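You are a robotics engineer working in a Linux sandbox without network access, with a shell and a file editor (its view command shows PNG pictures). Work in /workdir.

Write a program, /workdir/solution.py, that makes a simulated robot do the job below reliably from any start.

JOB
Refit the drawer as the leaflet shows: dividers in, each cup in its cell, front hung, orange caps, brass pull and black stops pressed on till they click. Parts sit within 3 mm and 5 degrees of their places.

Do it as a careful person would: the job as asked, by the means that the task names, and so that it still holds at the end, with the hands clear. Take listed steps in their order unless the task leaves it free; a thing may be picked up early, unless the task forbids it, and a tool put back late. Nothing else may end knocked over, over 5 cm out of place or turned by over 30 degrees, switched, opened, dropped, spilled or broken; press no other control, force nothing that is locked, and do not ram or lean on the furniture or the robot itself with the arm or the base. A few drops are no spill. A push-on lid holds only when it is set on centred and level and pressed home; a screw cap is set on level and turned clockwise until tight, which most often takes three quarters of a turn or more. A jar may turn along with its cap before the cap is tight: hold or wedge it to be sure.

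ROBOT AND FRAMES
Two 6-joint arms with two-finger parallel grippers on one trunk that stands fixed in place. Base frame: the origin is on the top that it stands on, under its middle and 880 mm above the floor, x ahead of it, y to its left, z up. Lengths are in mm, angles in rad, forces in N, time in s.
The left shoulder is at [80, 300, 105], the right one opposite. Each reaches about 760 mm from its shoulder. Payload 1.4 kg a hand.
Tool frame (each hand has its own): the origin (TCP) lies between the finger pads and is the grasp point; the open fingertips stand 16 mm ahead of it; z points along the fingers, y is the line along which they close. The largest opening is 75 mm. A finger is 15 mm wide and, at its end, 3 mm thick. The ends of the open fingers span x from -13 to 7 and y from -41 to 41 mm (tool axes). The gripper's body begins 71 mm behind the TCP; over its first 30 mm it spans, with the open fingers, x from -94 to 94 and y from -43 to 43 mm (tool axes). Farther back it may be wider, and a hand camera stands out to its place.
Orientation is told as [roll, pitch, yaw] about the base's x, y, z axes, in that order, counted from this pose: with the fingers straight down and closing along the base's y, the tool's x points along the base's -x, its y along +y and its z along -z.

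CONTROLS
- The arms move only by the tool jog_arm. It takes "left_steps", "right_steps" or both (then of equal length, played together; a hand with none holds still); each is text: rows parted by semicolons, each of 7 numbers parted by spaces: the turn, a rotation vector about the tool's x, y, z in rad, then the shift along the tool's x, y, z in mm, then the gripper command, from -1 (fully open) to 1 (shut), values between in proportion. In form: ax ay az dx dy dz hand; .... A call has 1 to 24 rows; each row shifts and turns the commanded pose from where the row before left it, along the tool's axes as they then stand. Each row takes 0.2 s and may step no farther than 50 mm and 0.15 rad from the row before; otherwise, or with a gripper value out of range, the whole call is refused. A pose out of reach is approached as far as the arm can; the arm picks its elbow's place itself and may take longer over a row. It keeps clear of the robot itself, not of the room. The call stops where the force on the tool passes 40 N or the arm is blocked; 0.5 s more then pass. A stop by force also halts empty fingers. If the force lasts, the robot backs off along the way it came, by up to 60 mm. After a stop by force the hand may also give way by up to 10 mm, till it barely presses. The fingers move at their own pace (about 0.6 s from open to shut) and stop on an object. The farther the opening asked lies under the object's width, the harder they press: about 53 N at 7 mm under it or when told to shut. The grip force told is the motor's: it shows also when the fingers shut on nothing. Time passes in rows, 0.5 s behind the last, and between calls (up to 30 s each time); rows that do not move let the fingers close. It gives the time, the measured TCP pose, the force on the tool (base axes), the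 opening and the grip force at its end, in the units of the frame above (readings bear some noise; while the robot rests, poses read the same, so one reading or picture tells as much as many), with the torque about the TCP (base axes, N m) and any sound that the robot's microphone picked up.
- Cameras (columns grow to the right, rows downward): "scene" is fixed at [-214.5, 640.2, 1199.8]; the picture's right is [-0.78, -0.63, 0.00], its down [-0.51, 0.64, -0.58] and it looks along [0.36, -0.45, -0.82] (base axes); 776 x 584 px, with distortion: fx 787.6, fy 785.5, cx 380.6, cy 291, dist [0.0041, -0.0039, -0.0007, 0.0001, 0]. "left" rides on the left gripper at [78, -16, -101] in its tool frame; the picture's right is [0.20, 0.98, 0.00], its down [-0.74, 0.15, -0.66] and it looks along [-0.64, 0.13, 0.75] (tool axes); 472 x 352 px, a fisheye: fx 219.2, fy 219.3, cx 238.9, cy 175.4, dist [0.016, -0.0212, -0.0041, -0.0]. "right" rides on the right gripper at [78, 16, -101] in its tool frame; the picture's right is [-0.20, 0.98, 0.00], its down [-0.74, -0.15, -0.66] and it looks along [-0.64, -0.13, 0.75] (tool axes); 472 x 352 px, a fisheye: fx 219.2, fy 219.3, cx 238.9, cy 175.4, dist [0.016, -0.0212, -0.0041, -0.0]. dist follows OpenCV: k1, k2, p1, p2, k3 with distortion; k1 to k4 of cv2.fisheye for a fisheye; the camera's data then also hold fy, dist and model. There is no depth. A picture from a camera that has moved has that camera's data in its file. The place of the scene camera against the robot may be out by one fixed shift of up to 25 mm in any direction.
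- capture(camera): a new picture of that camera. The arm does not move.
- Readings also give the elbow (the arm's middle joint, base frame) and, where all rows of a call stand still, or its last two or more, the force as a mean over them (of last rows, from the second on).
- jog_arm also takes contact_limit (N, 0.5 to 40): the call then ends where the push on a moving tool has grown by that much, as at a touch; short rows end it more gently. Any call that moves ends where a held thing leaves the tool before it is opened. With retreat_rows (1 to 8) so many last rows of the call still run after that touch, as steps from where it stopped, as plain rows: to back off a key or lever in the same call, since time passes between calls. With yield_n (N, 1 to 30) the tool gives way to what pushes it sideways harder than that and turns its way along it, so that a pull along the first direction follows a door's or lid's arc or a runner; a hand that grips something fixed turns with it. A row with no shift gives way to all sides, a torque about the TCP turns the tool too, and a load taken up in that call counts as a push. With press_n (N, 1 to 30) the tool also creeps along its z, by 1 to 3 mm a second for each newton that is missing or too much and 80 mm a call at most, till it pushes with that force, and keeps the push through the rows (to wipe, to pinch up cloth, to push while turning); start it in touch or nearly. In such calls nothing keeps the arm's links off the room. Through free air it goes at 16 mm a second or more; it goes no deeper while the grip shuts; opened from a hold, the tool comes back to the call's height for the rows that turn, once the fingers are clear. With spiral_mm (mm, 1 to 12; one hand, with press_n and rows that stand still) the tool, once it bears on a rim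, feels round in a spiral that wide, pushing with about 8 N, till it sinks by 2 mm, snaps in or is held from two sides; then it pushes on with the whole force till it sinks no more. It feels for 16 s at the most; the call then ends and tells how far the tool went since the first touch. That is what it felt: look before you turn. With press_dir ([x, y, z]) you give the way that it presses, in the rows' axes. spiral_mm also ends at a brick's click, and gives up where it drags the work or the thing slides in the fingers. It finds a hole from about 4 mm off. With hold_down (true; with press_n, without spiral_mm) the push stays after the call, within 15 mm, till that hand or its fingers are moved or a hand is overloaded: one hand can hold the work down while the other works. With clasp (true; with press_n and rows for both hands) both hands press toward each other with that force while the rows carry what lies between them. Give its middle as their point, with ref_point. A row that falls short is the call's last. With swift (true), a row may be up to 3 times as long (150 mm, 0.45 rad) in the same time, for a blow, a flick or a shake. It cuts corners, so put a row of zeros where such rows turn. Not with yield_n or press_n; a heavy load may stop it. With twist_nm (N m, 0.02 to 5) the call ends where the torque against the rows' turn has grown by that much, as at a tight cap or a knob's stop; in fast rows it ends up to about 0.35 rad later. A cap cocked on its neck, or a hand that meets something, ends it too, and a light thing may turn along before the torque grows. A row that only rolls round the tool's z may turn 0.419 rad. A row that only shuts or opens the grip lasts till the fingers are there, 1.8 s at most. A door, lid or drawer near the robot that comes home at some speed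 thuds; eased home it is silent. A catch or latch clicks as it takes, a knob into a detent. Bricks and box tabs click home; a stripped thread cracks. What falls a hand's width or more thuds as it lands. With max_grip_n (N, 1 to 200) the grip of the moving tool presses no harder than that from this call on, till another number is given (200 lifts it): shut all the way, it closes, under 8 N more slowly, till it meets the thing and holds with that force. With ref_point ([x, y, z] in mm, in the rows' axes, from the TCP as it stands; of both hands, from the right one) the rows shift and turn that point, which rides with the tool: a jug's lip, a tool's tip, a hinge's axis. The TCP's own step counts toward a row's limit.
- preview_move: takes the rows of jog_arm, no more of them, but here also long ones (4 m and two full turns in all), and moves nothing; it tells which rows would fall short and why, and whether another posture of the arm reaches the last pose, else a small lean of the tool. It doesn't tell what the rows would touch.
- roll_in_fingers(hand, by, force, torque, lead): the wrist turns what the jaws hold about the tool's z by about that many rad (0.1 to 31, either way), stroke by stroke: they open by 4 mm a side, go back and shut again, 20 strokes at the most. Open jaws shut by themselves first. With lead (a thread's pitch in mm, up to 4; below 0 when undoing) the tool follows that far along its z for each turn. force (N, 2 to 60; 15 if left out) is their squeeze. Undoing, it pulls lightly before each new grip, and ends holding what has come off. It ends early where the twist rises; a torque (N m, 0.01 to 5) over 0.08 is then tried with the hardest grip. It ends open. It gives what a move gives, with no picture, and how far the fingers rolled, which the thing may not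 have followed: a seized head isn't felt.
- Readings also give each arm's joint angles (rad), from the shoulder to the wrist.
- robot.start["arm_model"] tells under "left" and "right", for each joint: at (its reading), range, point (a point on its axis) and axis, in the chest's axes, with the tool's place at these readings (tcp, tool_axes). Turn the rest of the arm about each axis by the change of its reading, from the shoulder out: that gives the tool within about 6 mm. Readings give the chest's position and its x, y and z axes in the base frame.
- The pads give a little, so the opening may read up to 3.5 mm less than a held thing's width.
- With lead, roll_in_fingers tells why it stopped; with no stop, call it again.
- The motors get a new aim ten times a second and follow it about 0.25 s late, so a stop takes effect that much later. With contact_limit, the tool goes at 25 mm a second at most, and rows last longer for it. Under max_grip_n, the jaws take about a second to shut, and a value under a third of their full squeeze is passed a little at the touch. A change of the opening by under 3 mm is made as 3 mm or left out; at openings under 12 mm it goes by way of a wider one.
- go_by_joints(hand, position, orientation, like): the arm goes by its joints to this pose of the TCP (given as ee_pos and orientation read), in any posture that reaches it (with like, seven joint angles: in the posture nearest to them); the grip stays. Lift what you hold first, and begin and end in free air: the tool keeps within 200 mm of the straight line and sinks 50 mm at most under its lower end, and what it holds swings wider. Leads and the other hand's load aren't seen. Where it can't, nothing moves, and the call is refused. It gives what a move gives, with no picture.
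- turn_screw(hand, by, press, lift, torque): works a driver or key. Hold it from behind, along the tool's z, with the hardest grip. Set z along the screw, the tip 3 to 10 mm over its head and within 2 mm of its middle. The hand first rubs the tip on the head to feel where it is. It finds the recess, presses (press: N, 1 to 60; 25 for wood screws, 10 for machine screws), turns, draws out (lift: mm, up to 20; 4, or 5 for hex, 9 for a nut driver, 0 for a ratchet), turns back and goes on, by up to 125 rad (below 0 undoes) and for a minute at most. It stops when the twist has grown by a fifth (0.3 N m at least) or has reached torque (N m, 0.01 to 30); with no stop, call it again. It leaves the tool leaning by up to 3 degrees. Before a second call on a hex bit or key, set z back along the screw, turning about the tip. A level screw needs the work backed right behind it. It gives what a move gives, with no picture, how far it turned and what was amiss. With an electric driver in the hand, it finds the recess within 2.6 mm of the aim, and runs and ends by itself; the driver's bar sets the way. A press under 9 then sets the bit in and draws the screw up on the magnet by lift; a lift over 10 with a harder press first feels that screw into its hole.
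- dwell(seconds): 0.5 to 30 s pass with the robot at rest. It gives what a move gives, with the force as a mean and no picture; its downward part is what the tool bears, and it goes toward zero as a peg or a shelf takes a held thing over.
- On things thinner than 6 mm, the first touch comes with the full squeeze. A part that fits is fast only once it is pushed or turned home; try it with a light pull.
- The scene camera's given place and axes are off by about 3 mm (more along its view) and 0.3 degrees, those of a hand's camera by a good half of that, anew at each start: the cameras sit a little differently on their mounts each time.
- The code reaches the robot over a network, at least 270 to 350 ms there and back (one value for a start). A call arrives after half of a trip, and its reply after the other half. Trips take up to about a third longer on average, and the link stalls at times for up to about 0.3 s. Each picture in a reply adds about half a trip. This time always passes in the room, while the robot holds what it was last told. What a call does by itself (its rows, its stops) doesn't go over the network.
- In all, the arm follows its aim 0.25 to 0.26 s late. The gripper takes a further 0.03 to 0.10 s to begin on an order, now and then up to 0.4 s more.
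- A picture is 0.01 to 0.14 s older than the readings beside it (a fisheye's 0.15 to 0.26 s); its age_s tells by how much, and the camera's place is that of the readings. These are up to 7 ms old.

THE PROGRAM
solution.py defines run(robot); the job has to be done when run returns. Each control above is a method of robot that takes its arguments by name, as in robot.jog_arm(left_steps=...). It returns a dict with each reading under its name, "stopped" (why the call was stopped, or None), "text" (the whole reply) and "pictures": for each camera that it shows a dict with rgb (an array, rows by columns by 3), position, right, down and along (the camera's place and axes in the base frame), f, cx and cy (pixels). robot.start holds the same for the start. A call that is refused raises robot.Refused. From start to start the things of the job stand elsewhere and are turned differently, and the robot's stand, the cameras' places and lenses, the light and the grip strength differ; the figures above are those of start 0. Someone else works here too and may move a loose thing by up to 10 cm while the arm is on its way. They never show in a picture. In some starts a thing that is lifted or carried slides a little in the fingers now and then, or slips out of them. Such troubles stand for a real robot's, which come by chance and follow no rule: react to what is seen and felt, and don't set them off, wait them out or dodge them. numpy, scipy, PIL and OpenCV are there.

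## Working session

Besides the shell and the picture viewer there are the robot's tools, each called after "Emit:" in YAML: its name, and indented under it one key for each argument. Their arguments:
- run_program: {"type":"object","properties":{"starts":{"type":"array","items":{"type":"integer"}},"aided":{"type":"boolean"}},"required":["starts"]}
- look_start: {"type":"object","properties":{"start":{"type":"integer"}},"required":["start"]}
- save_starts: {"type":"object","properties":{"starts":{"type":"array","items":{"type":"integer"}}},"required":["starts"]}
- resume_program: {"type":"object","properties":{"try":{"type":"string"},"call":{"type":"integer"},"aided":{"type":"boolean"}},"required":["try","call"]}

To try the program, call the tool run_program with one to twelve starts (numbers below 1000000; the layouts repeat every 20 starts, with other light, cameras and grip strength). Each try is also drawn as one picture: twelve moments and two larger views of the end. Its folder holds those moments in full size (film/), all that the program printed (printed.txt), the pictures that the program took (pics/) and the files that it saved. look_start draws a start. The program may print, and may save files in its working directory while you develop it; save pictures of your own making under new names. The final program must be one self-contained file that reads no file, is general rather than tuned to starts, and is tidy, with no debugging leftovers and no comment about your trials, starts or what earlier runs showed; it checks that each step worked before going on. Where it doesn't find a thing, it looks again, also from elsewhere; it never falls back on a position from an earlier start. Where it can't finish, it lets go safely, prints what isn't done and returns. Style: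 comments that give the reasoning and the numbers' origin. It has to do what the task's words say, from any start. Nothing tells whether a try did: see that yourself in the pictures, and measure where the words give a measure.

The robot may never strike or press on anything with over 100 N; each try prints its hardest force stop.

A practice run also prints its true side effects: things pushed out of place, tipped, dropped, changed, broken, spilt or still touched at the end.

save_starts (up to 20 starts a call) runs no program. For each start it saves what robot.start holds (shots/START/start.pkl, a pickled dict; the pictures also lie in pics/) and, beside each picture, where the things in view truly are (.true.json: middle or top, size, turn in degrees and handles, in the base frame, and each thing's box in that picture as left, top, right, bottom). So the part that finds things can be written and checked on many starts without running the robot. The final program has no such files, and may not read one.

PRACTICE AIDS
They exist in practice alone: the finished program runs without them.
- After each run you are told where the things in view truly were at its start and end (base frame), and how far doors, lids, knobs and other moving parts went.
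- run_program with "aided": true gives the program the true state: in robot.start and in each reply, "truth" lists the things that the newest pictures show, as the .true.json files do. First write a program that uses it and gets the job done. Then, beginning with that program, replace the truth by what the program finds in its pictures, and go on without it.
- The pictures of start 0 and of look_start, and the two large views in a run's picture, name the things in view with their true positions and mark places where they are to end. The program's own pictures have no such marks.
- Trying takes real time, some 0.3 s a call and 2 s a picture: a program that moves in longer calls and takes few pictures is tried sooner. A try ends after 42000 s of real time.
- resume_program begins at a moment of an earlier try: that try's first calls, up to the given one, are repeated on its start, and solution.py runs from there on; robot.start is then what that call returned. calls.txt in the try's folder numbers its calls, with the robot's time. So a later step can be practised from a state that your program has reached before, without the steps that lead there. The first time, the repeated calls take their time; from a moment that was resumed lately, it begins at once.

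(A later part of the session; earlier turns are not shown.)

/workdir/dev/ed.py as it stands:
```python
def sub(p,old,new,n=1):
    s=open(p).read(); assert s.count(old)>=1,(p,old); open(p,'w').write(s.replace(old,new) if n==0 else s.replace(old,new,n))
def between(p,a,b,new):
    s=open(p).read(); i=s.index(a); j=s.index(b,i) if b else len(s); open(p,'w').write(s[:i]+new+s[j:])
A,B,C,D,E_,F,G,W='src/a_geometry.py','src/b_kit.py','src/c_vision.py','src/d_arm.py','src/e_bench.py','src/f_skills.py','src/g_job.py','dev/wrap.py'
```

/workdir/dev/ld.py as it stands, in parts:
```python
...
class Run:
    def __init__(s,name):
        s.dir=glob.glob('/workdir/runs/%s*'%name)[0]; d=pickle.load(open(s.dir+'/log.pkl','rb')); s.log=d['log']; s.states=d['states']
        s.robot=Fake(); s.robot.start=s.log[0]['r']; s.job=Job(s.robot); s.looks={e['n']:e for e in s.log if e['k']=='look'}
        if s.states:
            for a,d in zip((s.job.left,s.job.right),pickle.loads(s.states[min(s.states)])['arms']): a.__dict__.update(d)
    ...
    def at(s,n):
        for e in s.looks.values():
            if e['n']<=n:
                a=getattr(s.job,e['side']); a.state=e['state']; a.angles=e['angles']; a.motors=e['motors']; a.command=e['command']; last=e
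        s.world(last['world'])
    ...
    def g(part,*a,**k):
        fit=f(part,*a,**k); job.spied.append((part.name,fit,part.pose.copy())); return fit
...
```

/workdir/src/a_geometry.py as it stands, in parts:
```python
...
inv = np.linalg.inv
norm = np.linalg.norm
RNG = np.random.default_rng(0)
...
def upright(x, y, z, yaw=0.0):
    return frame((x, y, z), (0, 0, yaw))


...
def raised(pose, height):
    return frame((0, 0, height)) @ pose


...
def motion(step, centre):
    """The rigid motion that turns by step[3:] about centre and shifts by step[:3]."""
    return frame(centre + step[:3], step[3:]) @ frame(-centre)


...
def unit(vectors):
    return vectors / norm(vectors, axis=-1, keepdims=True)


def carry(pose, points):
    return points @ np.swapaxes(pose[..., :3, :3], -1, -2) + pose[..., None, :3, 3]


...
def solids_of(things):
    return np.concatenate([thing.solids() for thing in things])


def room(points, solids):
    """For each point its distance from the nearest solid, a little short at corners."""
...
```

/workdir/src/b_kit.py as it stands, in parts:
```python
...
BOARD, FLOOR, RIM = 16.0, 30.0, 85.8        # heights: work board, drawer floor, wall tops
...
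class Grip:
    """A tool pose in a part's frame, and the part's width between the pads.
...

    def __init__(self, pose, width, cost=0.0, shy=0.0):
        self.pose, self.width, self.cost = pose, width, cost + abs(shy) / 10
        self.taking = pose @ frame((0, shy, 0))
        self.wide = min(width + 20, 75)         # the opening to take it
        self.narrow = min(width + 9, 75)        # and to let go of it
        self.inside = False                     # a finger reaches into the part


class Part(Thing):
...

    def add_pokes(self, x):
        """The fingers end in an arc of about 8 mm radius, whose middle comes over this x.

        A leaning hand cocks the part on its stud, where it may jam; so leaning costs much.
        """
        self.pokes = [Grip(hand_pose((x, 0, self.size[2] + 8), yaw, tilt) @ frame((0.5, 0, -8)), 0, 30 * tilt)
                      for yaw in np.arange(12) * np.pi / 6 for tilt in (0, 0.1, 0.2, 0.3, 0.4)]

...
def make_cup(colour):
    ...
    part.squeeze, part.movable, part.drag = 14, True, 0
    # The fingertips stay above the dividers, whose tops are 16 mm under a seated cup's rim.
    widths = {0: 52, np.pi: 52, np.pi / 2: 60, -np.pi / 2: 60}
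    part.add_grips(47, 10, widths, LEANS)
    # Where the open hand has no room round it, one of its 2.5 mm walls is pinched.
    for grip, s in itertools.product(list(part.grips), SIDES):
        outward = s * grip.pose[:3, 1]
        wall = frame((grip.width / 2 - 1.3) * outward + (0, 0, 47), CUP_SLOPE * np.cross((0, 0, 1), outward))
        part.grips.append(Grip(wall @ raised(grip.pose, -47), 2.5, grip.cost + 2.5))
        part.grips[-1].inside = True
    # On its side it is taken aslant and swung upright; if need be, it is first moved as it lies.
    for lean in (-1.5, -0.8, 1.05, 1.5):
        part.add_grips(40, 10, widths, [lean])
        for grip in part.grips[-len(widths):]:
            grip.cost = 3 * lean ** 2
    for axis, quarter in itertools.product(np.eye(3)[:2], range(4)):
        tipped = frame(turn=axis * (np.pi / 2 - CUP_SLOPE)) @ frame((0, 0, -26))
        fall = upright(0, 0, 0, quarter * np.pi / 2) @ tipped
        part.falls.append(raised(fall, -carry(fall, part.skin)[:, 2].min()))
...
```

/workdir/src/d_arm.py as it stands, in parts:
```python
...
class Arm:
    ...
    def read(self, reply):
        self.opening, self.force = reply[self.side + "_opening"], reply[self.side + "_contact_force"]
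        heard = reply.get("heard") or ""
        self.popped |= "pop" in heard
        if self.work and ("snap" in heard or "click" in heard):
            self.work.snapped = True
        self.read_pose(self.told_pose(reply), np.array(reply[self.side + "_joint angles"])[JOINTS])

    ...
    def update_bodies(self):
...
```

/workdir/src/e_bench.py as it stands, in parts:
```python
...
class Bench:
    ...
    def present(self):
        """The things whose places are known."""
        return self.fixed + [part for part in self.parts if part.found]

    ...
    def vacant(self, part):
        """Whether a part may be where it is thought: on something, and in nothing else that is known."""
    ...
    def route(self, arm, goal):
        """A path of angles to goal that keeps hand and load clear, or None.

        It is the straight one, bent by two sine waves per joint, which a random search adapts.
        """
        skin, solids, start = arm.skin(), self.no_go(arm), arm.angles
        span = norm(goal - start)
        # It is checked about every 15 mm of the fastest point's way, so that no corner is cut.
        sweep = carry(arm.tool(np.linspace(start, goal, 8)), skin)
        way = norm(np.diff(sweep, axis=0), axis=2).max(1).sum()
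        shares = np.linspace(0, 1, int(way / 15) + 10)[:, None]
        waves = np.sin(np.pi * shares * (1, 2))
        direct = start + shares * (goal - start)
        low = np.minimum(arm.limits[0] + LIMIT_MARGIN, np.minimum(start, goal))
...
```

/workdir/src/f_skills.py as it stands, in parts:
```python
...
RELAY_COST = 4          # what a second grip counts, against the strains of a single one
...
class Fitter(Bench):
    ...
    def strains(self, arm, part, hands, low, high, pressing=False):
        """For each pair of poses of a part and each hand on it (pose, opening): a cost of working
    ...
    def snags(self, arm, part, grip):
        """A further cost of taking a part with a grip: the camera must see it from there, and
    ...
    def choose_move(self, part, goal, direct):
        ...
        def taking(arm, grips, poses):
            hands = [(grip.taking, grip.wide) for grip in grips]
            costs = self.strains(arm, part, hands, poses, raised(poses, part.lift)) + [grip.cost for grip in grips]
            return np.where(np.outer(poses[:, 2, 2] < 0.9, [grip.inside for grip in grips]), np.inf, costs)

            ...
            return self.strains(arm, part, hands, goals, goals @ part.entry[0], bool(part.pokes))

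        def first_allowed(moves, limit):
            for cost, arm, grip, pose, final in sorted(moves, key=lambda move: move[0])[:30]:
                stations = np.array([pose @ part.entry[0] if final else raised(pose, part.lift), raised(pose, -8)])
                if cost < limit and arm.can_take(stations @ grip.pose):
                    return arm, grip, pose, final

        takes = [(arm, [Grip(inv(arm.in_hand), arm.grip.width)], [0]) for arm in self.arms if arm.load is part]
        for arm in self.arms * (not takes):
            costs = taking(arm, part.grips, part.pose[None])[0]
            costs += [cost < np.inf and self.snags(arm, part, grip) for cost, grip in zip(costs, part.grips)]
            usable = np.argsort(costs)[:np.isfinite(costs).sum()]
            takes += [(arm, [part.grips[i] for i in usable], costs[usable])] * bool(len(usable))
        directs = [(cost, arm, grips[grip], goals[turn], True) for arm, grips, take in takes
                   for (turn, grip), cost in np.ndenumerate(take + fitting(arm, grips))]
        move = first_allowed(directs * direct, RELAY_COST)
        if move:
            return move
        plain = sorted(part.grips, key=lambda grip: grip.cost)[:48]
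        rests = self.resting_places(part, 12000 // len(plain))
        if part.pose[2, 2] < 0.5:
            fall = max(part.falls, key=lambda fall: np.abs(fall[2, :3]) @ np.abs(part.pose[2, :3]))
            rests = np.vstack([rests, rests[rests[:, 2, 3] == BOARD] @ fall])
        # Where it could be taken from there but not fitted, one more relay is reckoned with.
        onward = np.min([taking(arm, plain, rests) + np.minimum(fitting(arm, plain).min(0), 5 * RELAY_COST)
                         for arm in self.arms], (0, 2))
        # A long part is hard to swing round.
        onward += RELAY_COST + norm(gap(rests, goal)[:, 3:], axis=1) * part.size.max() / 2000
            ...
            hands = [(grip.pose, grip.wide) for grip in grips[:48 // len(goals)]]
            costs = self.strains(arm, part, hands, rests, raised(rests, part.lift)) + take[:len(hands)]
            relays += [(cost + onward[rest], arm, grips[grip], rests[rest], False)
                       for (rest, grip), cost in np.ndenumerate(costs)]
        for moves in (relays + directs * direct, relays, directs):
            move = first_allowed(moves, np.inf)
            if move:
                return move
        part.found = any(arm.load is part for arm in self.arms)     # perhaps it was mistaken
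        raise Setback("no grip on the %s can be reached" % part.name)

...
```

```bash
cd /workdir && cat dev/t45.py dev/ld.py dev/ed.py mk.py && sed -n 1,200p src/a_geometry.py
```

```text
exec(open('/workdir/dev/ld.py').read())
R=Run(sys.argv[1]); n=int(sys.argv[2]); R.at(n); job=R.job
st=pickle.loads(R.states[max(R.states)])
for p,d in zip(job.parts,st['parts']):
    if d[4] is not None: p.holders.pose=d[4]; job.fixed.append(p.holders)
for a,d in zip(job.arms,st['arms']): a.home=d['home']; a.angles=a.home; a.update_bodies()
p=job.parts[int(sys.argv[3])]; p.pose=upright(float(sys.argv[4])-297,float(sys.argv[5]),16,np.radians(float(sys.argv[6]))); p.found=True
arm=job.right
for g in p.grips:
    t=p.pose@g.taking; q=arm.solve(t); q2=arm.solve(raised(t,p.lift)); skin=arm.shape(g.wide).skin
    solids=job.obstacles(arm,but=[p,p.holders,job.left.hand,job.left.forearm]); r0=room(carry(t,skin),solids).min(); solids[solids[...,2]<-0.99,3]=-1e4
    rooms=room(carry(t,skin),solids)
    if min(arm.margin(q),arm.margin(q2))>-.1: print(showp(t@DOWN),'margin %.2f %.2f'%(arm.margin(q),arm.margin(q2)),q,'room %.1f %.1f %.1f'%(rooms[skin[:,2]>-30].min(),rooms[skin[:,2]<=-30].min(),r0))
# load sources + a run's log for offline work
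import sys,pickle,time,glob
exec(''.join(open(f).read() for f in sorted(glob.glob('/workdir/src/*.py'))))
np.set_printoptions(precision=2,suppress=True,linewidth=190)
class Fake:
    class Refused(Exception): pass
    def preview_move(s,**k): return dict(text='')
def showp(T): return '%s %s' % (np.round(T[:3, 3] + (297, 0, 0), 1), np.round(np.degrees(Rotation.from_matrix(T[:3, :3]).as_euler('xyz')), 1))
MM=np.array([1,1,1,1e3,1e3,1e3])
class Run:
    def __init__(s,name):
        s.dir=glob.glob('/workdir/runs/%s*'%name)[0]; d=pickle.load(open(s.dir+'/log.pkl','rb')); s.log=d['log']; s.states=d['states']
        s.robot=Fake(); s.robot.start=s.log[0]['r']; s.job=Job(s.robot); s.looks={e['n']:e for e in s.log if e['k']=='look'}
        if s.states:
            for a,d in zip((s.job.left,s.job.right),pickle.loads(s.states[min(s.states)])['arms']): a.__dict__.update(d)
    def world(s,w):
        for p,d in zip(s.job.parts,w['parts']):
            if len(d)==4: p.pose,p.known,p.found,p.placed=d[0].copy(),*d[1:]
        for a,(pose,o) in zip((s.job.left,s.job.right),w['hands']):
            a.opening=o; a.load=None; a.update_bodies(); a.hand.pose=pose.copy()
    def at(s,n):
        for e in s.looks.values():
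            if e['n']<=n:
                a=getattr(s.job,e['side']); a.state=e['state']; a.angles=e['angles']; a.motors=e['motors']; a.command=e['command']; last=e
        s.world(last['world'])
    def view(s,n):
        e=s.looks[n]; a=getattr(s.job,e['side']); rgb=cv2.imdecode(e['png'],1)
        o=e['world']['hands'][e['side']=='right'][1]
        v=View(a.lens,e['pose'].copy(),a.lens.mask(make_hand(o),a.mount),rgb); v.arm=a; v.rgb=rgb; v.n=n; v.located=e['located']; return v
    def overlay(s,view,things,sc=2,dots=True,label=''):
        im=cv2.resize(view.rgb,None,fx=sc,fy=sc,interpolation=cv2.INTER_CUBIC)
        if dots:
          for th in things:
            for e in view.visible_edges([th],s.job.obstacles(view.arm)):
              for t in (.25,.75):
                u=(view.pixels(e[0]*t+e[1]*(1-t))+.5)*sc-.5; cv2.circle(im,tuple(np.round(u*16).astype(int)),10,(0,255,0) if isinstance(th,Part) else (0,255,255),-1,cv2.LINE_AA,4)
        im=np.ascontiguousarray(im[::-1,::-1]); return im
def sheet(ims,cols,f='v/a.png',labels=None):
    ims=[np.ascontiguousarray(i) for i in ims]
    for i,l in zip(ims,labels or []): cv2.putText(i,str(l),(4,14),0,.5,(255,255,0),1)
    while len(ims)%cols: ims.append(ims[0]*0)
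    cv2.imwrite('/workdir/'+f,np.vstack([np.hstack(ims[i:i+cols]) for i in range(0,len(ims),cols)])[...,::-1])
def crop(r,n,P,half=45,size=400,things=(),gain=1.3):
    """virtual pinhole view toward P (base frame), up = z"""
    v=r.view(n); P=np.array(P,float)-(297,0,0); eye=v.pose[:3,3]; w=(P-eye)/norm(P-eye); up=np.array([0,0,1.]) if abs(w[2])<.95 else np.array([1.,0,0])
    rt=np.cross(w,up); rt/=norm(rt); dn=np.cross(w,rt); g=(np.arange(size)-size/2+.5)/size*2*half
    pts=P+g[None,:,None]*rt+g[:,None,None]*dn; px=v.pixels(pts).astype(np.float32)
    im=cv2.remap(v.rgb,px,None,cv2.INTER_CUBIC); im=(255*np.clip(im/255.*gain,0,1)**.8).astype(np.uint8)
    def to(Q):
        d=Q-eye; d=d/(d@w)[...,None]*norm(P-eye); return (np.stack([d@rt,d@dn],-1)/half/2*size+size/2-.5)
    for th in things:
        for e in v.visible_edges([th],th.solids()):
            for t in (.15,.5,.85): cv2.circle(im,tuple(np.round(to(e[0]*t+e[1]*(1-t))*16).astype(int)),12,(0,255,255),-1,cv2.LINE_AA,4)
    return im
def view_list(r):
    import re
    return [(int(m[1]),np.array(m[2].split(),float)+(0 if 1 else 0),m[3]) for m in re.finditer(r'\[(\d+) \d+s\] VIEW \[(.*?)\] (.*)',open(r.dir+'/printed.txt').read())]
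def truth(dirname, which='start'):
    import json,re
    n=int(dirname.split('start')[-1])%20; out={}
    for f in glob.glob('/workdir/shots/%d/pics/*scene.true.json'%n):
        d=json.load(open(f))
        for t in (d if isinstance(d,list) else d.get('things',d)): out[t['name'],tuple(t['centre'])]=t
    T=[]
    for (name,c),t in out.items():
        nm={'sage drawer front panel':'front','brass edge pull':'brass pull','locking cap':'orange cap','rubber stop':'black stop'}.get(name,name.replace(' insert',''))
        if not any(w in nm for w in ('front','pull','cap','stop','divider',' cup')): continue
        yaw=np.radians(t['yaw']+(0 if 'divider' in nm else 90)); c=np.array(c)
        if nm=='front': c=c+(0,-17.5,0)
        T.append((nm,upright(c[0]-297,c[1],t['foot_top_z'][0],yaw)))
    return T
def spy_search(job):
    f=job.search
    def g(part,*a,**k):
        fit=f(part,*a,**k); job.spied.append((part.name,fit,part.pose.copy())); return fit
    job.search=g; job.spied=[]
def sub(p,old,new,n=1):
    s=open(p).read(); assert s.count(old)>=1,(p,old); open(p,'w').write(s.replace(old,new) if n==0 else s.replace(old,new,n))
def between(p,a,b,new):
    s=open(p).read(); i=s.index(a); j=s.index(b,i) if b else len(s); open(p,'w').write(s[:i]+new+s[j:])
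A,B,C,D,E_,F,G,W='src/a_geometry.py','src/b_kit.py','src/c_vision.py','src/d_arm.py','src/e_bench.py','src/f_skills.py','src/g_job.py','dev/wrap.py'
# mk.py final | mk.py dev STEPS [resume_run step] [-v] [-xFILE]
import sys,glob,pickle,zlib,base64
a=[x for x in sys.argv[1:] if not x.startswith('-')]
src=''.join(open(f).read() for f in sorted(glob.glob('src/*.py')))
if a[0]=='dev':
    res=''
    if len(a)>2:
        st=pickle.load(open(glob.glob('runs/%s*/log.pkl'%a[2])[0],'rb'))['states'][int(a[3])]; print('resume at call',pickle.loads(st)['n']); res=base64.b64encode(zlib.compress(st)).decode()
    src+=open('dev/wrap.py').read()+'\nSTEPS=%s\nVERBOSE=%s\nRESUME=%r\n'%(a[1],'-v' in sys.argv,res)
    for x in sys.argv:
        if x.startswith('-x'): src+=open(x[2:]).read()
compile(src,'s','exec'); open('solution.py','w').write(src)
"""Refit the organiser drawer: dividers, cups, front, caps, pull and stops, in the leaflet's order.

The arms' readings are out by some millimetres and degrees, but the fits leave less than one.
So the hand cameras lay an edge model of the kit on each picture. That tells where the camera
is against the drawer, which corrects a model of the arm, and how each part stands or lies in
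the hand. A part is looked at again before it is taken, aligned above its place, lowered with
a light push and checked afterward; a push fit counts only once it was heard to snap.
Lengths are in mm, angles in rad and forces in N.
"""
import itertools

import cv2
import numpy as np
from scipy.fft import fft2, ifft2
from scipy.ndimage import gaussian_filter1d, maximum_filter, uniform_filter1d
from scipy.spatial.transform import Rotation

inv = np.linalg.inv
norm = np.linalg.norm
RNG = np.random.default_rng(0)
SIDES = (-1, 1)
FAST, SLOW = 160, 16    # mm/s: through free air, and close to the work


class Setback(Exception):
    """A step did not work; the caller may look again and try anew."""


TROUBLES = (Setback, ValueError)    # numpy raises the second where a fit has no solution


# ---------------------------------------------------------------- poses
# Poses are 4 x 4 matrices, and most helpers also take stacks of them.

def frame(shift=(0, 0, 0), turn=(0, 0, 0)):
    """The pose with this shift and this rotation vector."""
    shift, turn = np.broadcast_arrays(np.asarray(shift, float), np.asarray(turn, float))
    pose = np.zeros(shift.shape[:-1] + (4, 4))
    rotation = Rotation.from_rotvec(turn.reshape(-1, 3).copy())
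    pose[..., :3, :3] = rotation.as_matrix().reshape(shift.shape + (3,))
    pose[..., :3, 3] = shift
    pose[..., 3, 3] = 1
    return pose


def upright(x, y, z, yaw=0.0):
    return frame((x, y, z), (0, 0, yaw))


def yaw_of(pose):
    return np.arctan2(pose[1, 0], pose[0, 0])


def raised(pose, height):
    return frame((0, 0, height)) @ pose


def turn_of(matrix):
    return Rotation.from_matrix(matrix.reshape(-1, 3, 3)).as_rotvec().reshape(matrix.shape[:-1])


def gap(a, b):
    """Shift and turn, in the outer frame's axes, that take pose a to pose b."""
    turn = turn_of(b[..., :3, :3] @ np.swapaxes(a[..., :3, :3], -1, -2))
    return np.concatenate([b[..., :3, 3] - a[..., :3, 3], turn], -1)


def motion(step, centre):
    """The rigid motion that turns by step[3:] about centre and shifts by step[:3]."""
    return frame(centre + step[:3], step[3:]) @ frame(-centre)


def straight(a, b):
    """Poses on the straight way from a to b, at most 8 mm apart; a itself is left out."""
    step = gap(a, b)
    shares = np.linspace(0, 1, int(norm(step[:3]) / 8) + 2)[1:, None]
    return frame(a[:3, 3] + shares * step[:3], shares * step[3:]) @ frame(-a[:3, 3]) @ a


def unit(vectors):
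    return vectors / norm(vectors, axis=-1, keepdims=True)


def carry(pose, points):
    return points @ np.swapaxes(pose[..., :3, :3], -1, -2) + pose[..., None, :3, 3]


DOWN = frame(turn=(0, np.pi, 0))        # the tool with its fingers straight down


def hand_pose(point, yaw, tilt):
    """Fingers down, leaning about their closing line so that they point away from the camera."""
    return (frame(point, np.multiply.outer(yaw, (0, 0, 1)))
            @ frame(turn=np.multiply.outer(tilt, (0, -1, 0))) @ DOWN)


# ---------------------------------------------------------------- things

class Thing:
    """A rigid body: edges to match in pictures, and blocks that hide and obstruct."""

    def __init__(self, name):
        self.name = name
        self.pose = np.eye(4)
        self.lines = np.zeros((0, 2, 3))    # short straight pieces of its edges
        self.posts = []                     # round uprights (ends, radius): their outline depends on the eye
        self.blocks = np.zeros((0, 6, 4))   # convex solids, six planes each
        self.corners = np.zeros((0, 8, 3))
        self.skin = np.zeros((0, 3))        # points along the blocks' edges

    def line(self, *points):
        """Edges through the points, in pieces short enough to look straight in a fisheye."""
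            ends = np.linspace(a, b, max(1, round(norm(np.subtract(a, b)) / 12)) + 1)
            self.lines = np.concatenate([self.lines, np.stack([ends[:-1], ends[1:]], 1)])

    def ring(self, x, y, z, radius):
        angles = np.linspace(0, 2 * np.pi, 19 if radius > 5 else 7)
        reach = radius / np.cos(angles[1] / 2)      # so that each piece touches the circle
        self.line(*[(x + reach * np.cos(a), y + reach * np.sin(a), z) for a in angles])

    def block(self, xs, ys, zs, end_xs=None, end_ys=None, spacing=12):
        """A box; with end_xs or end_ys it tapers to these ranges at its second z."""
        ranges = (xs, ys), (end_xs or xs, end_ys or ys)
        corners = np.array([(ranges[k][0][i], ranges[k][1][j], zs[k])
                            for i, j, k in np.ndindex(2, 2, 2)], float).reshape(2, 2, 2, 3)
        middle = corners.mean((0, 1, 2))
        planes, skin = [], [self.skin]
        for axis in range(3):
            faces = np.moveaxis(corners, axis, 0).reshape(2, 4, 3)
            for face in faces:
                normal = np.cross(face[3] - face[0], face[2] - face[1])
                normal *= np.sign(normal @ (face[0] - middle)) / norm(normal)
                planes.append([*normal, -normal @ face[0]])
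            skin += [np.linspace(a, b, int(norm(a - b) / spacing) + 2) for a, b in zip(*faces)]
        self.blocks = np.concatenate([self.blocks, [planes]])
        self.corners = np.concatenate([self.corners, corners.reshape(1, 8, 3)])
        skin = np.concatenate(skin)
        self.skin = skin[np.unique(np.round(skin / 2), axis=0, return_index=True)[1]]

    def box(self, xs, ys, zs):
        """A block with all its edges."""
        self.block(xs, ys, zs)
        for z in zs:
            self.line(*[(xs[i], ys[j], z) for i, j in ((0, 0), (0, 1), (1, 1), (1, 0), (0, 0))])
        for x, y in itertools.product(xs, ys):
            self.line((x, y, zs[0]), (x, y, zs[1]))

    def post(self, x, y, zs, radius):
        self.posts.append((np.array([(x, y, z) for z in zs]), radius))
        half = 0.7 * radius                         # a square inside the circle
        self.block((x - half, x + half), (y - half, y + half), zs)

    def edges(self, eye):
        """Its edge pieces in the kit's frame, with the posts' outlines as seen from eye."""
        eye = carry(inv(self.pose), eye[None])[0]
        pieces = [self.lines]
        for ends, radius in self.posts:
            x, y, _ = eye - ends.mean(0)
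            spread = np.arccos(radius / max(np.hypot(x, y), radius))
            pieces += [[ends + (radius * np.cos(a), radius * np.sin(a), 0)]
                       for a in np.arctan2(y, x) + np.array([-spread, spread])]
        return carry(self.pose, np.concatenate(pieces))

    def solids(self):
        return self.blocks @ inv(self.pose)


def solids_of(things):
    return np.concatenate([thing.solids() for thing in things])


def room(points, solids):
    """For each point its distance from the nearest solid, a little short at corners."""
    planes = np.swapaxes(solids, 0, 1).astype(np.float32)
    flat, nearest = points.reshape(-1, 3).astype(np.float32), []
    for some in np.array_split(flat, len(flat) // 1000 + 1):     # in batches, to spare memory
        outside = some @ planes[0, :, :3].T + planes[0, :, 3]
        for plane in planes[1:]:
            np.maximum(outside, some @ plane[:, :3].T + plane[:, 3], out=outside)
        nearest.append(outside.min(1))
    return np.concatenate(nearest).reshape(points.shape[:-1])


def hidden(points, eye, solids):
    """Which points lie behind a solid. These shrink a little, so as not to hide their own edges."""
    enter = np.zeros((len(points), len(solids)), np.float32)
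    leave = np.ones_like(enter)
    for plane in np.swapaxes(solids, 0, 1):
        here = (points @ plane[:, :3].T + plane[:, 3] + 0.15).astype(np.float32)
        fall = here - (plane[:, :3] @ eye + plane[:, 3] + 0.15).astype(np.float32)
        cut = here / np.where(np.abs(fall) < 1e-6, 1e-6, fall)
        enter = np.where(fall > -1e-6, np.maximum(enter, cut), enter)
        leave = np.where(fall > -1e-6, leave, np.minimum(leave, cut))
    return (enter < leave).any(1)
```

```bash
cd /workdir && cp -r src src_bak11 && cat > /tmp/e1.py <<'EOF'
exec(open('dev/ed.py').read())
sub(B,'''    def add_pokes(self, x):''','''    def odd_grips(self, count):
        """Grips for a tight spot: its plain ones shifted along the pads (which stay 14 mm from
        its ends), leaning a little more or less, turned round it if it is round, or less open."""
        grips = []
        for plain in RNG.choice(self.grips, count):
            closing, pads = plain.pose[:3, 1], (plain.pose @ (0, 0, 10, 1))[:3]
            along = unit(np.cross(closing, (0, 0, 1)))
            shift, lean, spin = RNG.uniform(-1, 1, 3) * (np.clip(np.abs(along) @ self.size / 2 - 14, 0, 30),
                                                         0.15, 0.26 * (len(self.turns) > 2))
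            pose = upright(0, 0, 0, spin) @ motion(np.r_[shift * along, lean * closing], pads) @ plain.pose
            shy = RNG.choice((0, 0, -5, 5)) * self.movable
            grip = Grip(pose, plain.width, plain.cost + abs(shift) / 20, shy, plain.inside)
            if not shy and RNG.random() < 0.5:
                grip.wide, grip.cost = grip.narrow, grip.cost + 1
            grips.append(grip)
        return grips

    def add_pokes(self, x):''')
sub(B,'''    def __init__(self, pose, width, cost=0.0, shy=0.0):''','''    def __init__(self, pose, width, cost=0.0, shy=0.0, inside=False):''')
sub(B,'''        self.inside = False                     # a finger''','''        self.inside = inside                    # a finger''')
sub(B,'''2.5, grip.cost + 2.5))
        part.grips[-1].inside = True
''','''2.5, grip.cost + 2.5, inside=True))
''')
EOF
python3 /tmp/e1.py && cat > dev/t47.py <<'EOF'
# coverage of grips over random places of a dropped part: t47.py RUN step partidx count
exec(open('/workdir/dev/ld.py').read())
R=Run(sys.argv[1]); job=R.job
st=pickle.loads(R.states[int(sys.argv[2])]); R.at(st['n'])
for p,d in zip(job.parts,st['parts']):
    if d[4] is not None: p.holders.pose=d[4]; job.fixed.append(p.holders)
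for a,d in zip(job.arms,st['arms']): a.home=d['home']; a.angles=a.home; a.update_bodies()
p=job.parts[int(sys.argv[3])]; N=int(sys.argv[4]); print(p.name)
im=np.full((600,1800,3),255,np.uint8)
def px(P): return (int(900-P[1]*2),int(460-(P[0]+0)*2-10+0)) if 0 else (int(900-P[1]*2),int((230-P[0])*1.2))
for th in job.present():
    if th is p: continue
    for c in carry(th.pose,th.corners.reshape(-1,3)).reshape(-1,8,3):
        if np.abs(c).max()<900: cv2.polylines(im,[cv2.convexHull(np.array([px(q) for q in c]))],True,(160,160,160))
def best(grips):
    b=np.inf
    for arm in job.arms:
        hands=[(g.taking,g.wide) for g in grips]
        c=job.strains(arm,p,hands,p.pose[None],raised(p.pose,p.lift)[None])[0]+[g.cost for g in grips]
        b=min(b,c.min())
    return b
n=0; res=[]; t0=time.time()
while n<N:
    x,y=RNG.uniform((-230,-430),(205,430)); 
    z=FLOOR if abs(x)<100 and abs(y)<150 else BOARD if x>-147 else 0
    if 'inside' in sys.argv and z!=FLOOR: continue
    if 'inside' not in sys.argv and (z==FLOOR or y>0 and 'stop' not in p.name and 'cap' not in p.name): continue
    p.pose=upright(x,y,z,RNG.uniform(-np.pi,np.pi)); p.found=True
    if room(carry(raised(p.pose,.6),p.skin),solids_of([t for t in job.present() if t is not p])).min()<0.3 or not job.vacant(p): continue
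    n+=1; a=best(p.grips); b=a if a<np.inf else best(p.odd_grips(1500)); res.append((a,b))
    cv2.circle(im,px((x,y)),4,(0,160,0) if a<np.inf else (0,0,255) if b<np.inf else (255,0,0),-1)
res=np.array(res); print('plain',np.isfinite(res[:,0]).mean(),'odd',np.isfinite(res[:,1]).mean(),time.time()-t0)
cv2.imwrite('/workdir/v/c%s.png'%sys.argv[3],im[...,::-1])
EOF
(python3 dev/t47.py 035_start121 12 12 250 & python3 dev/t47.py 035_start121 14 11 250; wait; python3 dev/t47.py 035_start121 7 8 200 & python3 dev/t47.py 035_start121 15 14 250; wait)
python3 -c "
import cv2,numpy as np
cv2.imwrite('v/a.png',cv2.resize(np.vstack([np.hstack([cv2.imread('v/c%d.png'%i) for i in r]) for r in ((12,11),(8,14))]),None,fx=.5,fy=.8,interpolation=cv2.INTER_AREA))"
```

```text
orange cap
plain 0.94 odd 0.988 32.87817120552063
brass pull
plain 0.796 odd 0.888 56.37738084793091
black stop
plain 0.944 odd 0.98 31.228439569473267
blue cup
plain 0.825 odd 0.865 61.02133512496948
```

View /workdir/v/a.png

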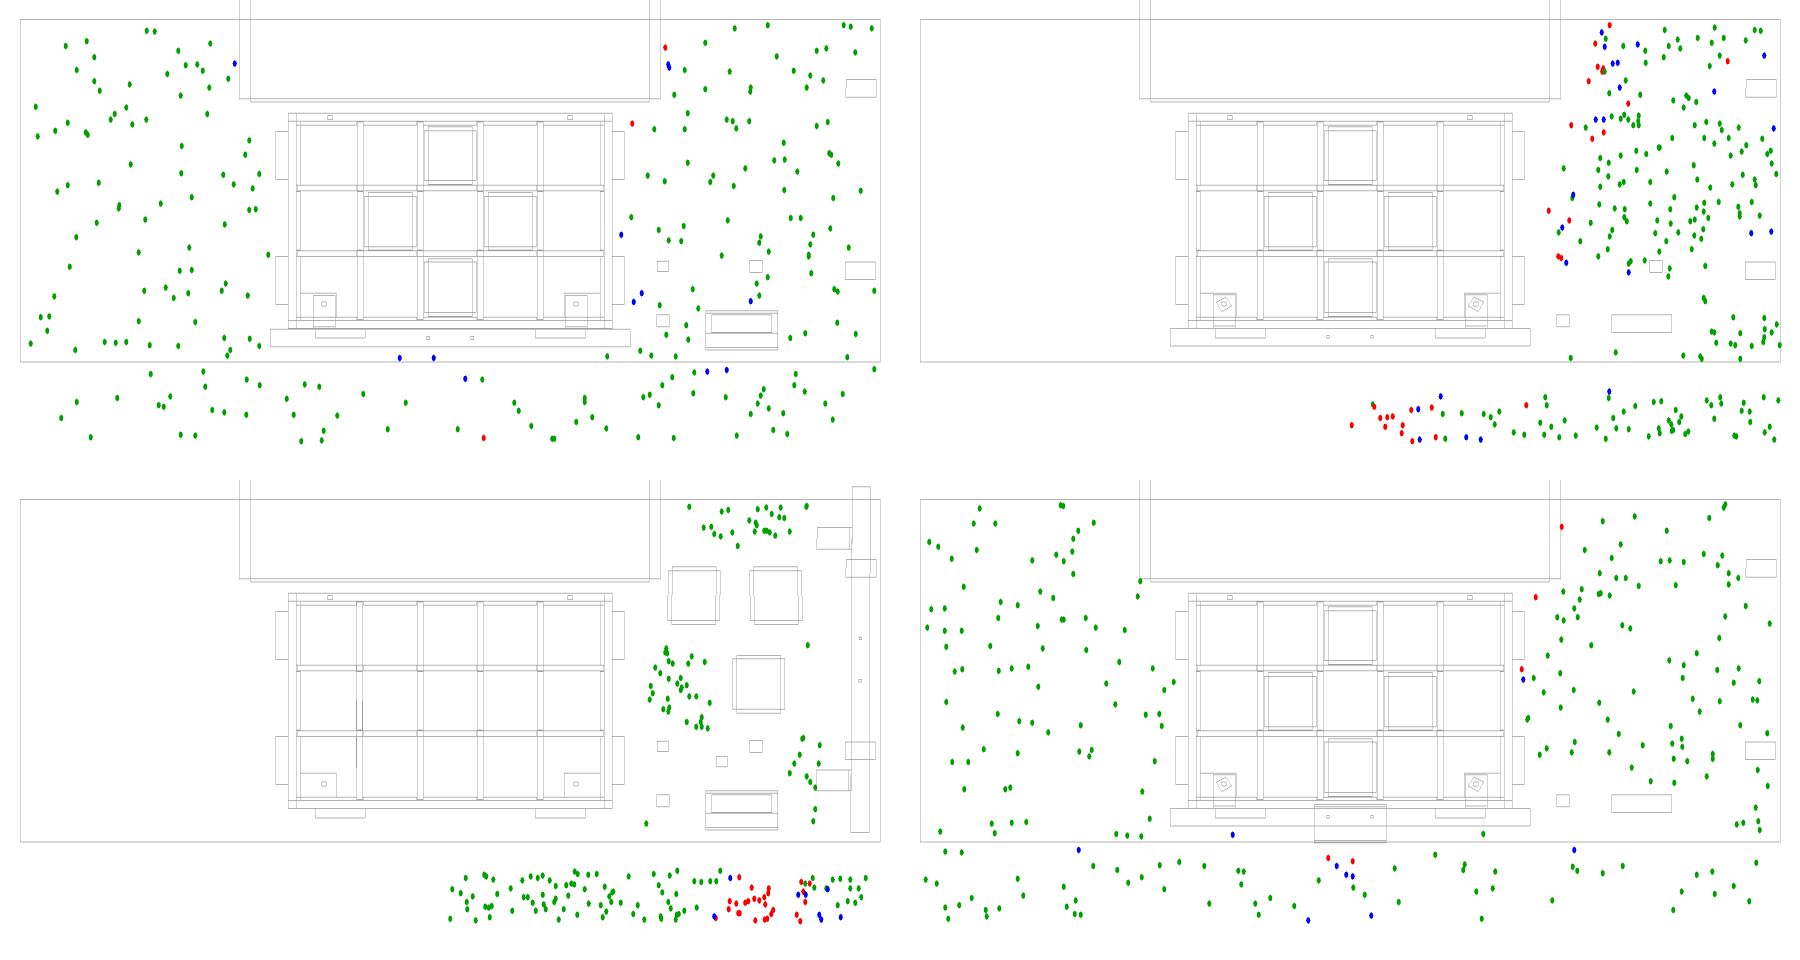

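```bash
cd /workdir && cat > /tmp/e1.py <<'EOF'
exec(open('dev/ed.py').read())
between(B,'''    def odd_grips(self, count):''','''    def add_pokes(self, x):''','''    def odd_grips(self, count):
        """Grips for a tight spot: its plain ones shifted along it (to 14 mm from its ends), leaning
        more or less (little over a long part, which the hand would meet), turned, or less open."""
        grips, lean, spin = [], 0.4 if self.size.max() < 100 else 0.1, 0.26 * (len(self.turns) > 2)
        for plain in RNG.choice(self.grips, count):
            closing, pads = plain.pose[:3, 1], (plain.pose @ (0, 0, 10, 1))[:3]
            along, shares = unit(np.cross(closing, (0, 0, 1))), RNG.uniform(-1, 1, 3)
            shift = shares[0] * np.clip(np.abs(along) @ self.size / 2 - 14, 0, 30)
            step = motion(np.r_[shift * along, shares[1] * lean * closing], pads)
            grip = Grip(upright(0, 0, 0, shares[2] * spin) @ step @ plain.pose, plain.width,
                        plain.cost + norm(shares), RNG.choice((0, 0, -5, 5)) * self.loose, plain.inside)
            if not grip.shy and RNG.random() < 0.5:
                grip.wide = grip.narrow
            grips.append(grip)
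        return grips

''')
sub(B,"RNG.choice((0, 0, -5, 5)) * self.loose","RNG.choice((0, 0, -5, 5))")
sub(B,"self.pose, self.width, self.cost = pose, width, cost + abs(shy) / 10","self.pose, self.width, self.shy, self.cost = pose, width, shy, cost + abs(shy) / 10")
EOF
python3 /tmp/e1.py; (python3 dev/t47.py 035_start121 12 12 250 & python3 dev/t47.py 035_start121 14 11 250; wait; python3 dev/t47.py 035_start121 7 8 200 & python3 dev/t47.py 035_start121 15 14 250; wait)
```

```text
orange cap
plain 0.94 odd 0.984 40.23048973083496
brass pull
plain 0.82 odd 0.92 60.96622014045715
black stop
plain 0.944 odd 0.964 41.476224422454834
blue cup
plain 0.825 odd 0.87 54.92673659324646
```

```bash
cd /workdir && cat > /tmp/e1.py <<'EOF'
exec(open('dev/ed.py').read())
between(B,'''    def odd_grips(self, count):''','''    def add_pokes(self, x):''','''    def odd_grips(self, count):
        """Grips for a tight spot: its plain ones, less open, shifted along it (to 14 mm from its ends),
        turned if it is round, and leaning more or less (little over a long part, which the hand would meet)."""
        grips, lean, spin = [], 0.4 if self.size.max() < 100 else 0.1, 0.26 * (len(self.turns) > 2)
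        for plain, shares in zip(RNG.choice(self.grips, count), RNG.uniform(-1, 1, (count, 3))):
            closing, pads = plain.pose[:3, 1], (plain.pose @ (0, 0, 10, 1))[:3]
            along = unit(np.cross(closing, (0, 0, 1)))
            shift = shares[0] * np.clip(np.abs(along) @ self.size / 2 - 14, 0, 30)
            step = upright(0, 0, 0, shares[1] * spin) @ motion(np.r_[shift * along, shares[2] * lean * closing], pads)
            grips.append(Grip(step @ plain.pose, plain.width, plain.cost + norm(shares), inside=plain.inside))
            grips[-1].wide = grips[-1].narrow
        return grips

''')
sub(B,"self.pose, self.width, self.shy, self.cost = pose, width, shy, cost + abs(shy) / 10","self.pose, self.width, self.cost = pose, width, cost + abs(shy) / 10")
between(F,'''        takes = [(arm, [Grip(inv(arm.in_hand)''','''        directs = [''','''        def ways_to_take(grips):
            for arm in self.arms:
                costs = taking(arm, grips, part.pose[None])[0]
                costs[np.argsort(costs)[120:]] = np.inf
                costs += [cost < np.inf and self.snags(arm, part, grip) for cost, grip in zip(costs, grips)]
                usable = np.argsort(costs)[:np.isfinite(costs).sum()]
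                if len(usable):
                    yield arm, [grips[i] for i in usable], costs[usable]

        held = [(arm, [Grip(inv(arm.in_hand), arm.grip.width)], [0]) for arm in self.arms if arm.load is part]
        takes = held or list(ways_to_take(part.grips))
''')
sub(F,'''        plain = sorted(part.grips, key=lambda grip: grip.cost)[:48]
''','''        if all(costs[0] > 2 * RELAY_COST for _, _, costs in takes):
            takes += ways_to_take(part.odd_grips(1500))
        plain = sorted(part.grips, key=lambda grip: grip.cost)[:48]
''')
sub(F,"        part.found = any(arm.load is part for arm in self.arms)     # perhaps it was mistaken","        part.found = bool(held)     # perhaps it was mistaken")
EOF
python3 /tmp/e1.py; awk 'length>116{print FILENAME": "FNR": "length}' src/*.py; cat dev/wrap.py
```

```text
src/b_kit.py: 179: 118


# ======================================================== development only
import pickle, time, traceback, functools, base64, zlib
np.set_printoptions(precision=2, suppress=True, linewidth=200)
LOG = []; DEV = dict(n=0, clock=0.0, job=None, depth=0)
OUT = open('out.txt', 'w')
def say(*a): print('[%d %.0fs]' % (DEV['n'], DEV['clock']) + ' ' * DEV['depth'], *a, file=OUT, flush=True)
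class Spy:
    def __init__(s, robot): s.r = robot; s.start = robot.start; s.Refused = robot.Refused
    def __getattr__(s, name):
        f = getattr(s.r, name)
        def g(**kw):
            DEV['n'] += 1
            try: r = f(**kw)
            except s.r.Refused as e: say('REFUSED', name, e); raise
            DEV['clock'] = r.get('clock', DEV['clock'])
            extra = [l for l in r['text'].split('\n') if not l.startswith(('clock', 'left_', 'right_', 'chest', 'left joints', 'right joints', 'truth', 'every row', 'stops so far'))]
            if name != 'capture' and (extra or r.get('stopped')): say('  <%s>' % name, r.get('stopped'), ' | '.join(extra)[:400])
            if name == 'capture':
                DEV['pic'] = r['pictures'][kw['camera']]; DEV['truth'] = r.get('truth')
            LOG.append(dict(k=name, n=DEV['n'], kw={k: v for k, v in kw.items() if 'steps' not in k}, side=[k for k in kw if 'steps' in k], r={k: v for k, v in r.items() if k not in ('pictures', 'text')}))
            return r
        return g
def snapshot(job):
    return dict(parts=[(p.pose.copy(), p.known, p.found, p.placed) for p in job.parts], hands=[(a.hand.pose.copy(), a.hand_opening) for a in (job.left, job.right)], nfixed=len(job.fixed))
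def hook(cls, name, after=None, before=None):
    if not hasattr(cls, name): return
    f = getattr(cls, name)
    @functools.wraps(f)
    def g(self, *a, **k):
        pre = before(self, *a, **k) if before else None
        DEV['depth'] += 1
        try: out = f(self, *a, **k)
        finally: DEV['depth'] -= 1
        if after: after(self, out, pre, *a, **k)
        return out
    setattr(cls, name, g)
MM = np.array([1, 1, 1, 1e3, 1e3, 1e3])
def showp(T): return '%s %s' % (np.round(T[:3, 3] + (297, 0, 0), 1), np.round(np.degrees(Rotation.from_matrix(T[:3, :3]).as_euler('xyz')), 1))
def a_locate(s, out, pre, *a): DEV.setdefault('fits', []).append(round(float(out[0]), 2)); DEV['info'] = out[2]
def a_look(s, view, pre, arm):
    say('look', arm.side[0], DEV['fits'][:3], len(DEV['fits']), 'innov', gap(pre, view.pose) * MM); DEV['fits'] = []
    view.n = DEV['n']
    LOG.append(dict(k='look', n=DEV['n'], side=arm.side, pose=view.pose.copy(), info=DEV['info'], located=view.located, angles=arm.angles, motors=arm.motors, command=arm.command, state=arm.state.copy(), load=arm.load and arm.load.name, world=snapshot(s),
                    pic={k: v for k, v in DEV['pic'].items() if k != 'rgb'}, png=cv2.imencode('.jpg', DEV['pic']['rgb'], [1, 97, cv2.IMWRITE_JPEG_SAMPLING_FACTOR, cv2.IMWRITE_JPEG_SAMPLING_FACTOR_444])[1]))
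def a_measure(s, fit, pre, part, views, spread, word='measure'):
    if DEV.get('quiet'): return
    say(word, part.name, len(views), 'fit %.2f' % fit, 'moved', gap(pre, part.pose) * MM, 'at', showp(part.pose))
    LOG.append(dict(k='measure', n=DEV['n'], part=s.parts.index(part), before=pre, after=part.pose.copy(), spread=spread, views=[v.n for v in views], fit=fit, world=snapshot(s)))
def a_follow(s, out, pre, path, speed, settle=3, push=0, free=True):
    LOG.append(dict(k='follow', n=DEV['n'], side=s.side, q0=pre[0], c0=pre[1], aim=np.array(path[-1]), q1=s.angles, m1=s.motors, c1=s.command, speed=speed, settle=settle, free=free, load=s.load and s.load.name))
    if VERBOSE or not free: say('follow', s.side[0], 'push %g' % np.max(push), 'err', np.round((s.angles - path[-1]) * 1e3).astype(int), 'xyz', np.round(gap(s.tool(path[-1]), s.tool()) * MM, 1), 'z %.1f' % (s.load or s.hand).pose[2, 3], 'Fz %.0f' % s.force[2])
hook(Bench, 'locate', a_locate); hook(Bench, 'look', a_look, lambda s, arm: arm.camera())
hook(Bench, 'measure', a_measure, lambda s, part, *a: part.pose.copy())
hook(Arm, 'follow', a_follow, lambda s, *a, **k: (s.angles, s.command))
hook(Arm, 'set_opening', lambda s, o, p, w, **k: say('opening', s.side[0], w, '->', s.opening))
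hook(Bench, 'route', lambda s, o, p, arm, goal: say('route', arm.side[0], 'to', showp(arm.tool(goal) @ DOWN), 'ok' if o is not None else 'NONE'))
hook(Fitter, 'choose_move', lambda s, o, p, part, *a: say('grip', o[0].side, part.name, 'pick', showp(part.pose @ o[1].taking @ DOWN), 'w', o[1].width, 'place', showp(o[2] @ o[1].pose @ DOWN), 'final' if o[3] else 'RELAY'))
hook(Bench, 'detect', lambda s, o, p, tw, *v: say('DETECT', tw[0].name, *[showp(t.pose) if t.found else None for t in tw]), lambda s, *a: DEV.update(quiet=True))
hook(Bench, 'detect', lambda *a: DEV.update(quiet=False))
def b_search(s, part, *a, **k): q = DEV.get('quiet'); DEV['quiet'] = True; return q, part.pose.copy()
def a_search(s, fit, pre, part, views, spread, *a):
    DEV['quiet'] = pre[0]; a_measure(s, fit, pre[1], part, views, spread, 'search')
hook(Bench, 'search', a_search, b_search)
hook(Job, 'read_plan', lambda s, *a: say('PLAN', {k: tuple(v.tolist()) for k, v in s.plan.items()}))
hook(Job, 'find', None, lambda s, p: say('FIND', p.name))
hook(Bench, 'headroom', lambda s, o, p, arm, tool, least: o > least and say('headroom', least, '->', o))
hook(Fitter, 'note', None, lambda s, e: say('SETBACK', e))
hook(Fitter, 'lower', lambda s, o, p, arm, goal, *a, **k: say('SINK', o, 'offset', offset(arm.load, goal).mean(0), offset(arm.load, goal)[:, 2]))
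hook(Fitter, 'seated', lambda s, o, p, part, goal: say('CHECK', 'yes' if o else 'NOT'))
for _n in ('insert', 'pick', 'align', 'release', 'stir', 'press', 'find', 'set_down'): hook(Fitter, _n, None, (lambda n: lambda s, *a, **k: say(n.upper(), *[x.name for x in a if isinstance(x, Part)]))(_n))
ARM_KEYS = ('state', 'spread', 'motors', 'play', 'leads', 'lead_spread', 'tie', 'ties', 'command', 'synced', 'asked_opening', 'seen_at', 'home', 'mount', 'rest', 'points', 'axes', 'screws', 'rest_tool', 'limits')
def save_state(job): return dict(arms=[{k: getattr(a, k) for k in ARM_KEYS} for a in (job.left, job.right)], parts=[(p.pose, p.known, p.found, p.placed, p.holders.pose if p.holders in job.fixed else None) for p in job.parts], plan=getattr(job, 'plan', None), n=DEV['n'])
def load_state(job, st):
    for a, d in zip((job.left, job.right), st['arms']):
        a.__dict__.update(d); a.hand_opening = None; a.read(job.left.robot.start)
    for p, d in zip(job.parts, st['parts']):
        p.pose, p.known, p.found, p.placed, h = d
        if h is not None: p.holders.pose = h; job.fixed.append(p.holders)
    job.plan = st['plan']
    DEV['n'] = st['n']
def run(robot):
    t0 = time.time(); states = {}
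    try:
        job = DEV['job'] = Job(Spy(robot)); LOG.append(dict(k='start', n=0, r=robot.start))
        if RESUME: load_state(job, pickle.loads(zlib.decompress(base64.b64decode(RESUME))))
        for i, step in enumerate(job.steps()):
            if i not in STEPS: continue
            states[i] = pickle.dumps(save_state(job)); say('=== STEP', i, 'real %.0f' % (time.time() - t0)); job.persist(*step)
            states[i + 1] = pickle.dumps(save_state(job))
        if i in STEPS: job.finish()
    except Exception:
        say(traceback.format_exc()); print('step', i, traceback.format_exc().strip().split('\n')[-1][:200])
    say('END real %.0f' % (time.time() - t0))
    pickle.dump(dict(log=LOG, states=states), open('log.pkl', 'wb'))
```

```bash
cd /workdir && cat > /tmp/e1.py <<'EOF'
exec(open('dev/ed.py').read())
sub(B,'''            step = upright(0, 0, 0, shares[1] * spin) @ motion(np.r_[shift * along, shares[2] * lean * closing], pads)
            grips.append(Grip(step @ plain.pose, plain.width, plain.cost + norm(shares), inside=plain.inside))
''','''            pose = motion(np.r_[shift * along, shares[1] * lean * closing], pads) @ plain.pose
            pose = upright(0, 0, 0, shares[2] * spin) @ pose
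            grips.append(Grip(pose, plain.width, plain.cost + norm(shares), inside=plain.inside))
''')
sub(E_,'''        It is the straight one, bent by two sine waves per joint, which a random search adapts.
''','''        It is the straight one, bent by two sine waves per joint, which a random search adapts.
        A load is carried low, and round the drawer rather than over it.
''')
EOF
python3 /tmp/e1.py; cat dev/t44.py; timeout 550 python3 dev/t44.py 2>&1 | tail -60
```

```text
import re,glob
for f in sorted(glob.glob('runs/02[3569]_*/out.txt')+glob.glob('runs/03[3-9]_*/out.txt')+glob.glob('runs/04*/out.txt')):
    L=open(f).read().split('\n'); g=None
    for i,l in enumerate(L):
        if '] grip ' in l: g=l
        if 'SETBACK' in l and ('held thing left' in l or 'has left the fingers' in l):
            d=next((x for x in L[i:i+400] if 'DETECT' in x and 'None' not in x),'')
            m=re.search(r'grip (\w+) (.*?) pick (\[.*?\])',g)
            print(f[5:-8],m[1][0],m[2],'from',re.sub(r'\s+',' ',m[3]),'R' if 'RELAY' in g else 'F',re.sub(r'\s+',' ',d.split('DETECT')[-1])[:70],'FAIL' if 'Traceback' in '\n'.join(L) else '')
025_start69 r yellow cup from [ 401.9 -244.3 73.1] F  yellow cup [ 401.6 -243.9 17.2] [ 0.6 0.1 -0.3] FAIL
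026_start78 r front from [ 339.3 -411.3 94.8] R  front [ 335.1 -411.3 16.9] [ 0.1 -0.1 89.8] FAIL
026_start78 r front from [ 349. -369.6 94. ] F  front [419.4 35.9 -0. ] [ -0. -0. 179.7] FAIL
026_start78 l front from [185.5 -38.3 93.4] F  front [342.5 63.5 15.9] [ 0. 0. -0.7] FAIL
026_start85 r front from [ 340.2 -411.3 93.4] R  front [418.3 -43.2 0. ] [ 0.3 -0.2 179.6] FAIL
029_start94 r front from [ 339.7 -410.9 94.3] R  front [ 336.5 -411.4 16.4] [-0.1 0.2 89.9] 
029_start96 r white cup from [ 403.7 -326.1 72.8] F  white cup [252.2 126.8 29.9] [0. 0. 0.4] FAIL
033_start101 r brass pull from [ 186.5 -293.1 39.3] F  brass pull [ 192.7 -284.2 21.9] [ 0. -0.1 0.2] 
033_start105 r front from [ 360.4 -383.9 94.5] F  front [ 356.2 -382.4 16.3] [-0.1 -0.1 -8.1] 
033_start112 r front from [ 324.4 -375. 137.6] F  front [ 350.9 -346.9 16.7] [ 0.2 0. 10. ] 
033_start127 r front from [ 340. -410.4 94.4] R  front [159.2 -82.1 16.1] [ -0.2 -0.2 180. ] FAIL
035_start122 r orange cap from [ 249.9 -259. 36.6] R  orange cap [ 278. -176. 16.] [0. 0. 0.] FAIL
035_start126 r white cup from [ 403.5 -326.9 72.9] F  white cup [ 402. -326.6 16.1] [-0. -0.4 -0.4] 
035_start130 l long divider from [328.9 370.4 43.1] F  long divider [328.6 371.2 15.5] [ 0.1 -0. -0. ] 
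035_start131 l black stop from [ 77.2 111.3 19.4] F  black stop [ 64.4 -162.6 -0. ] [ 0. 0. -0.] 
035_start132 r brass pull from [ 300.7 -296.7 33.4] F  brass pull [ 425.1 -239.1 15.6] [ -0.1 -0.2 -12.9] FAIL
```

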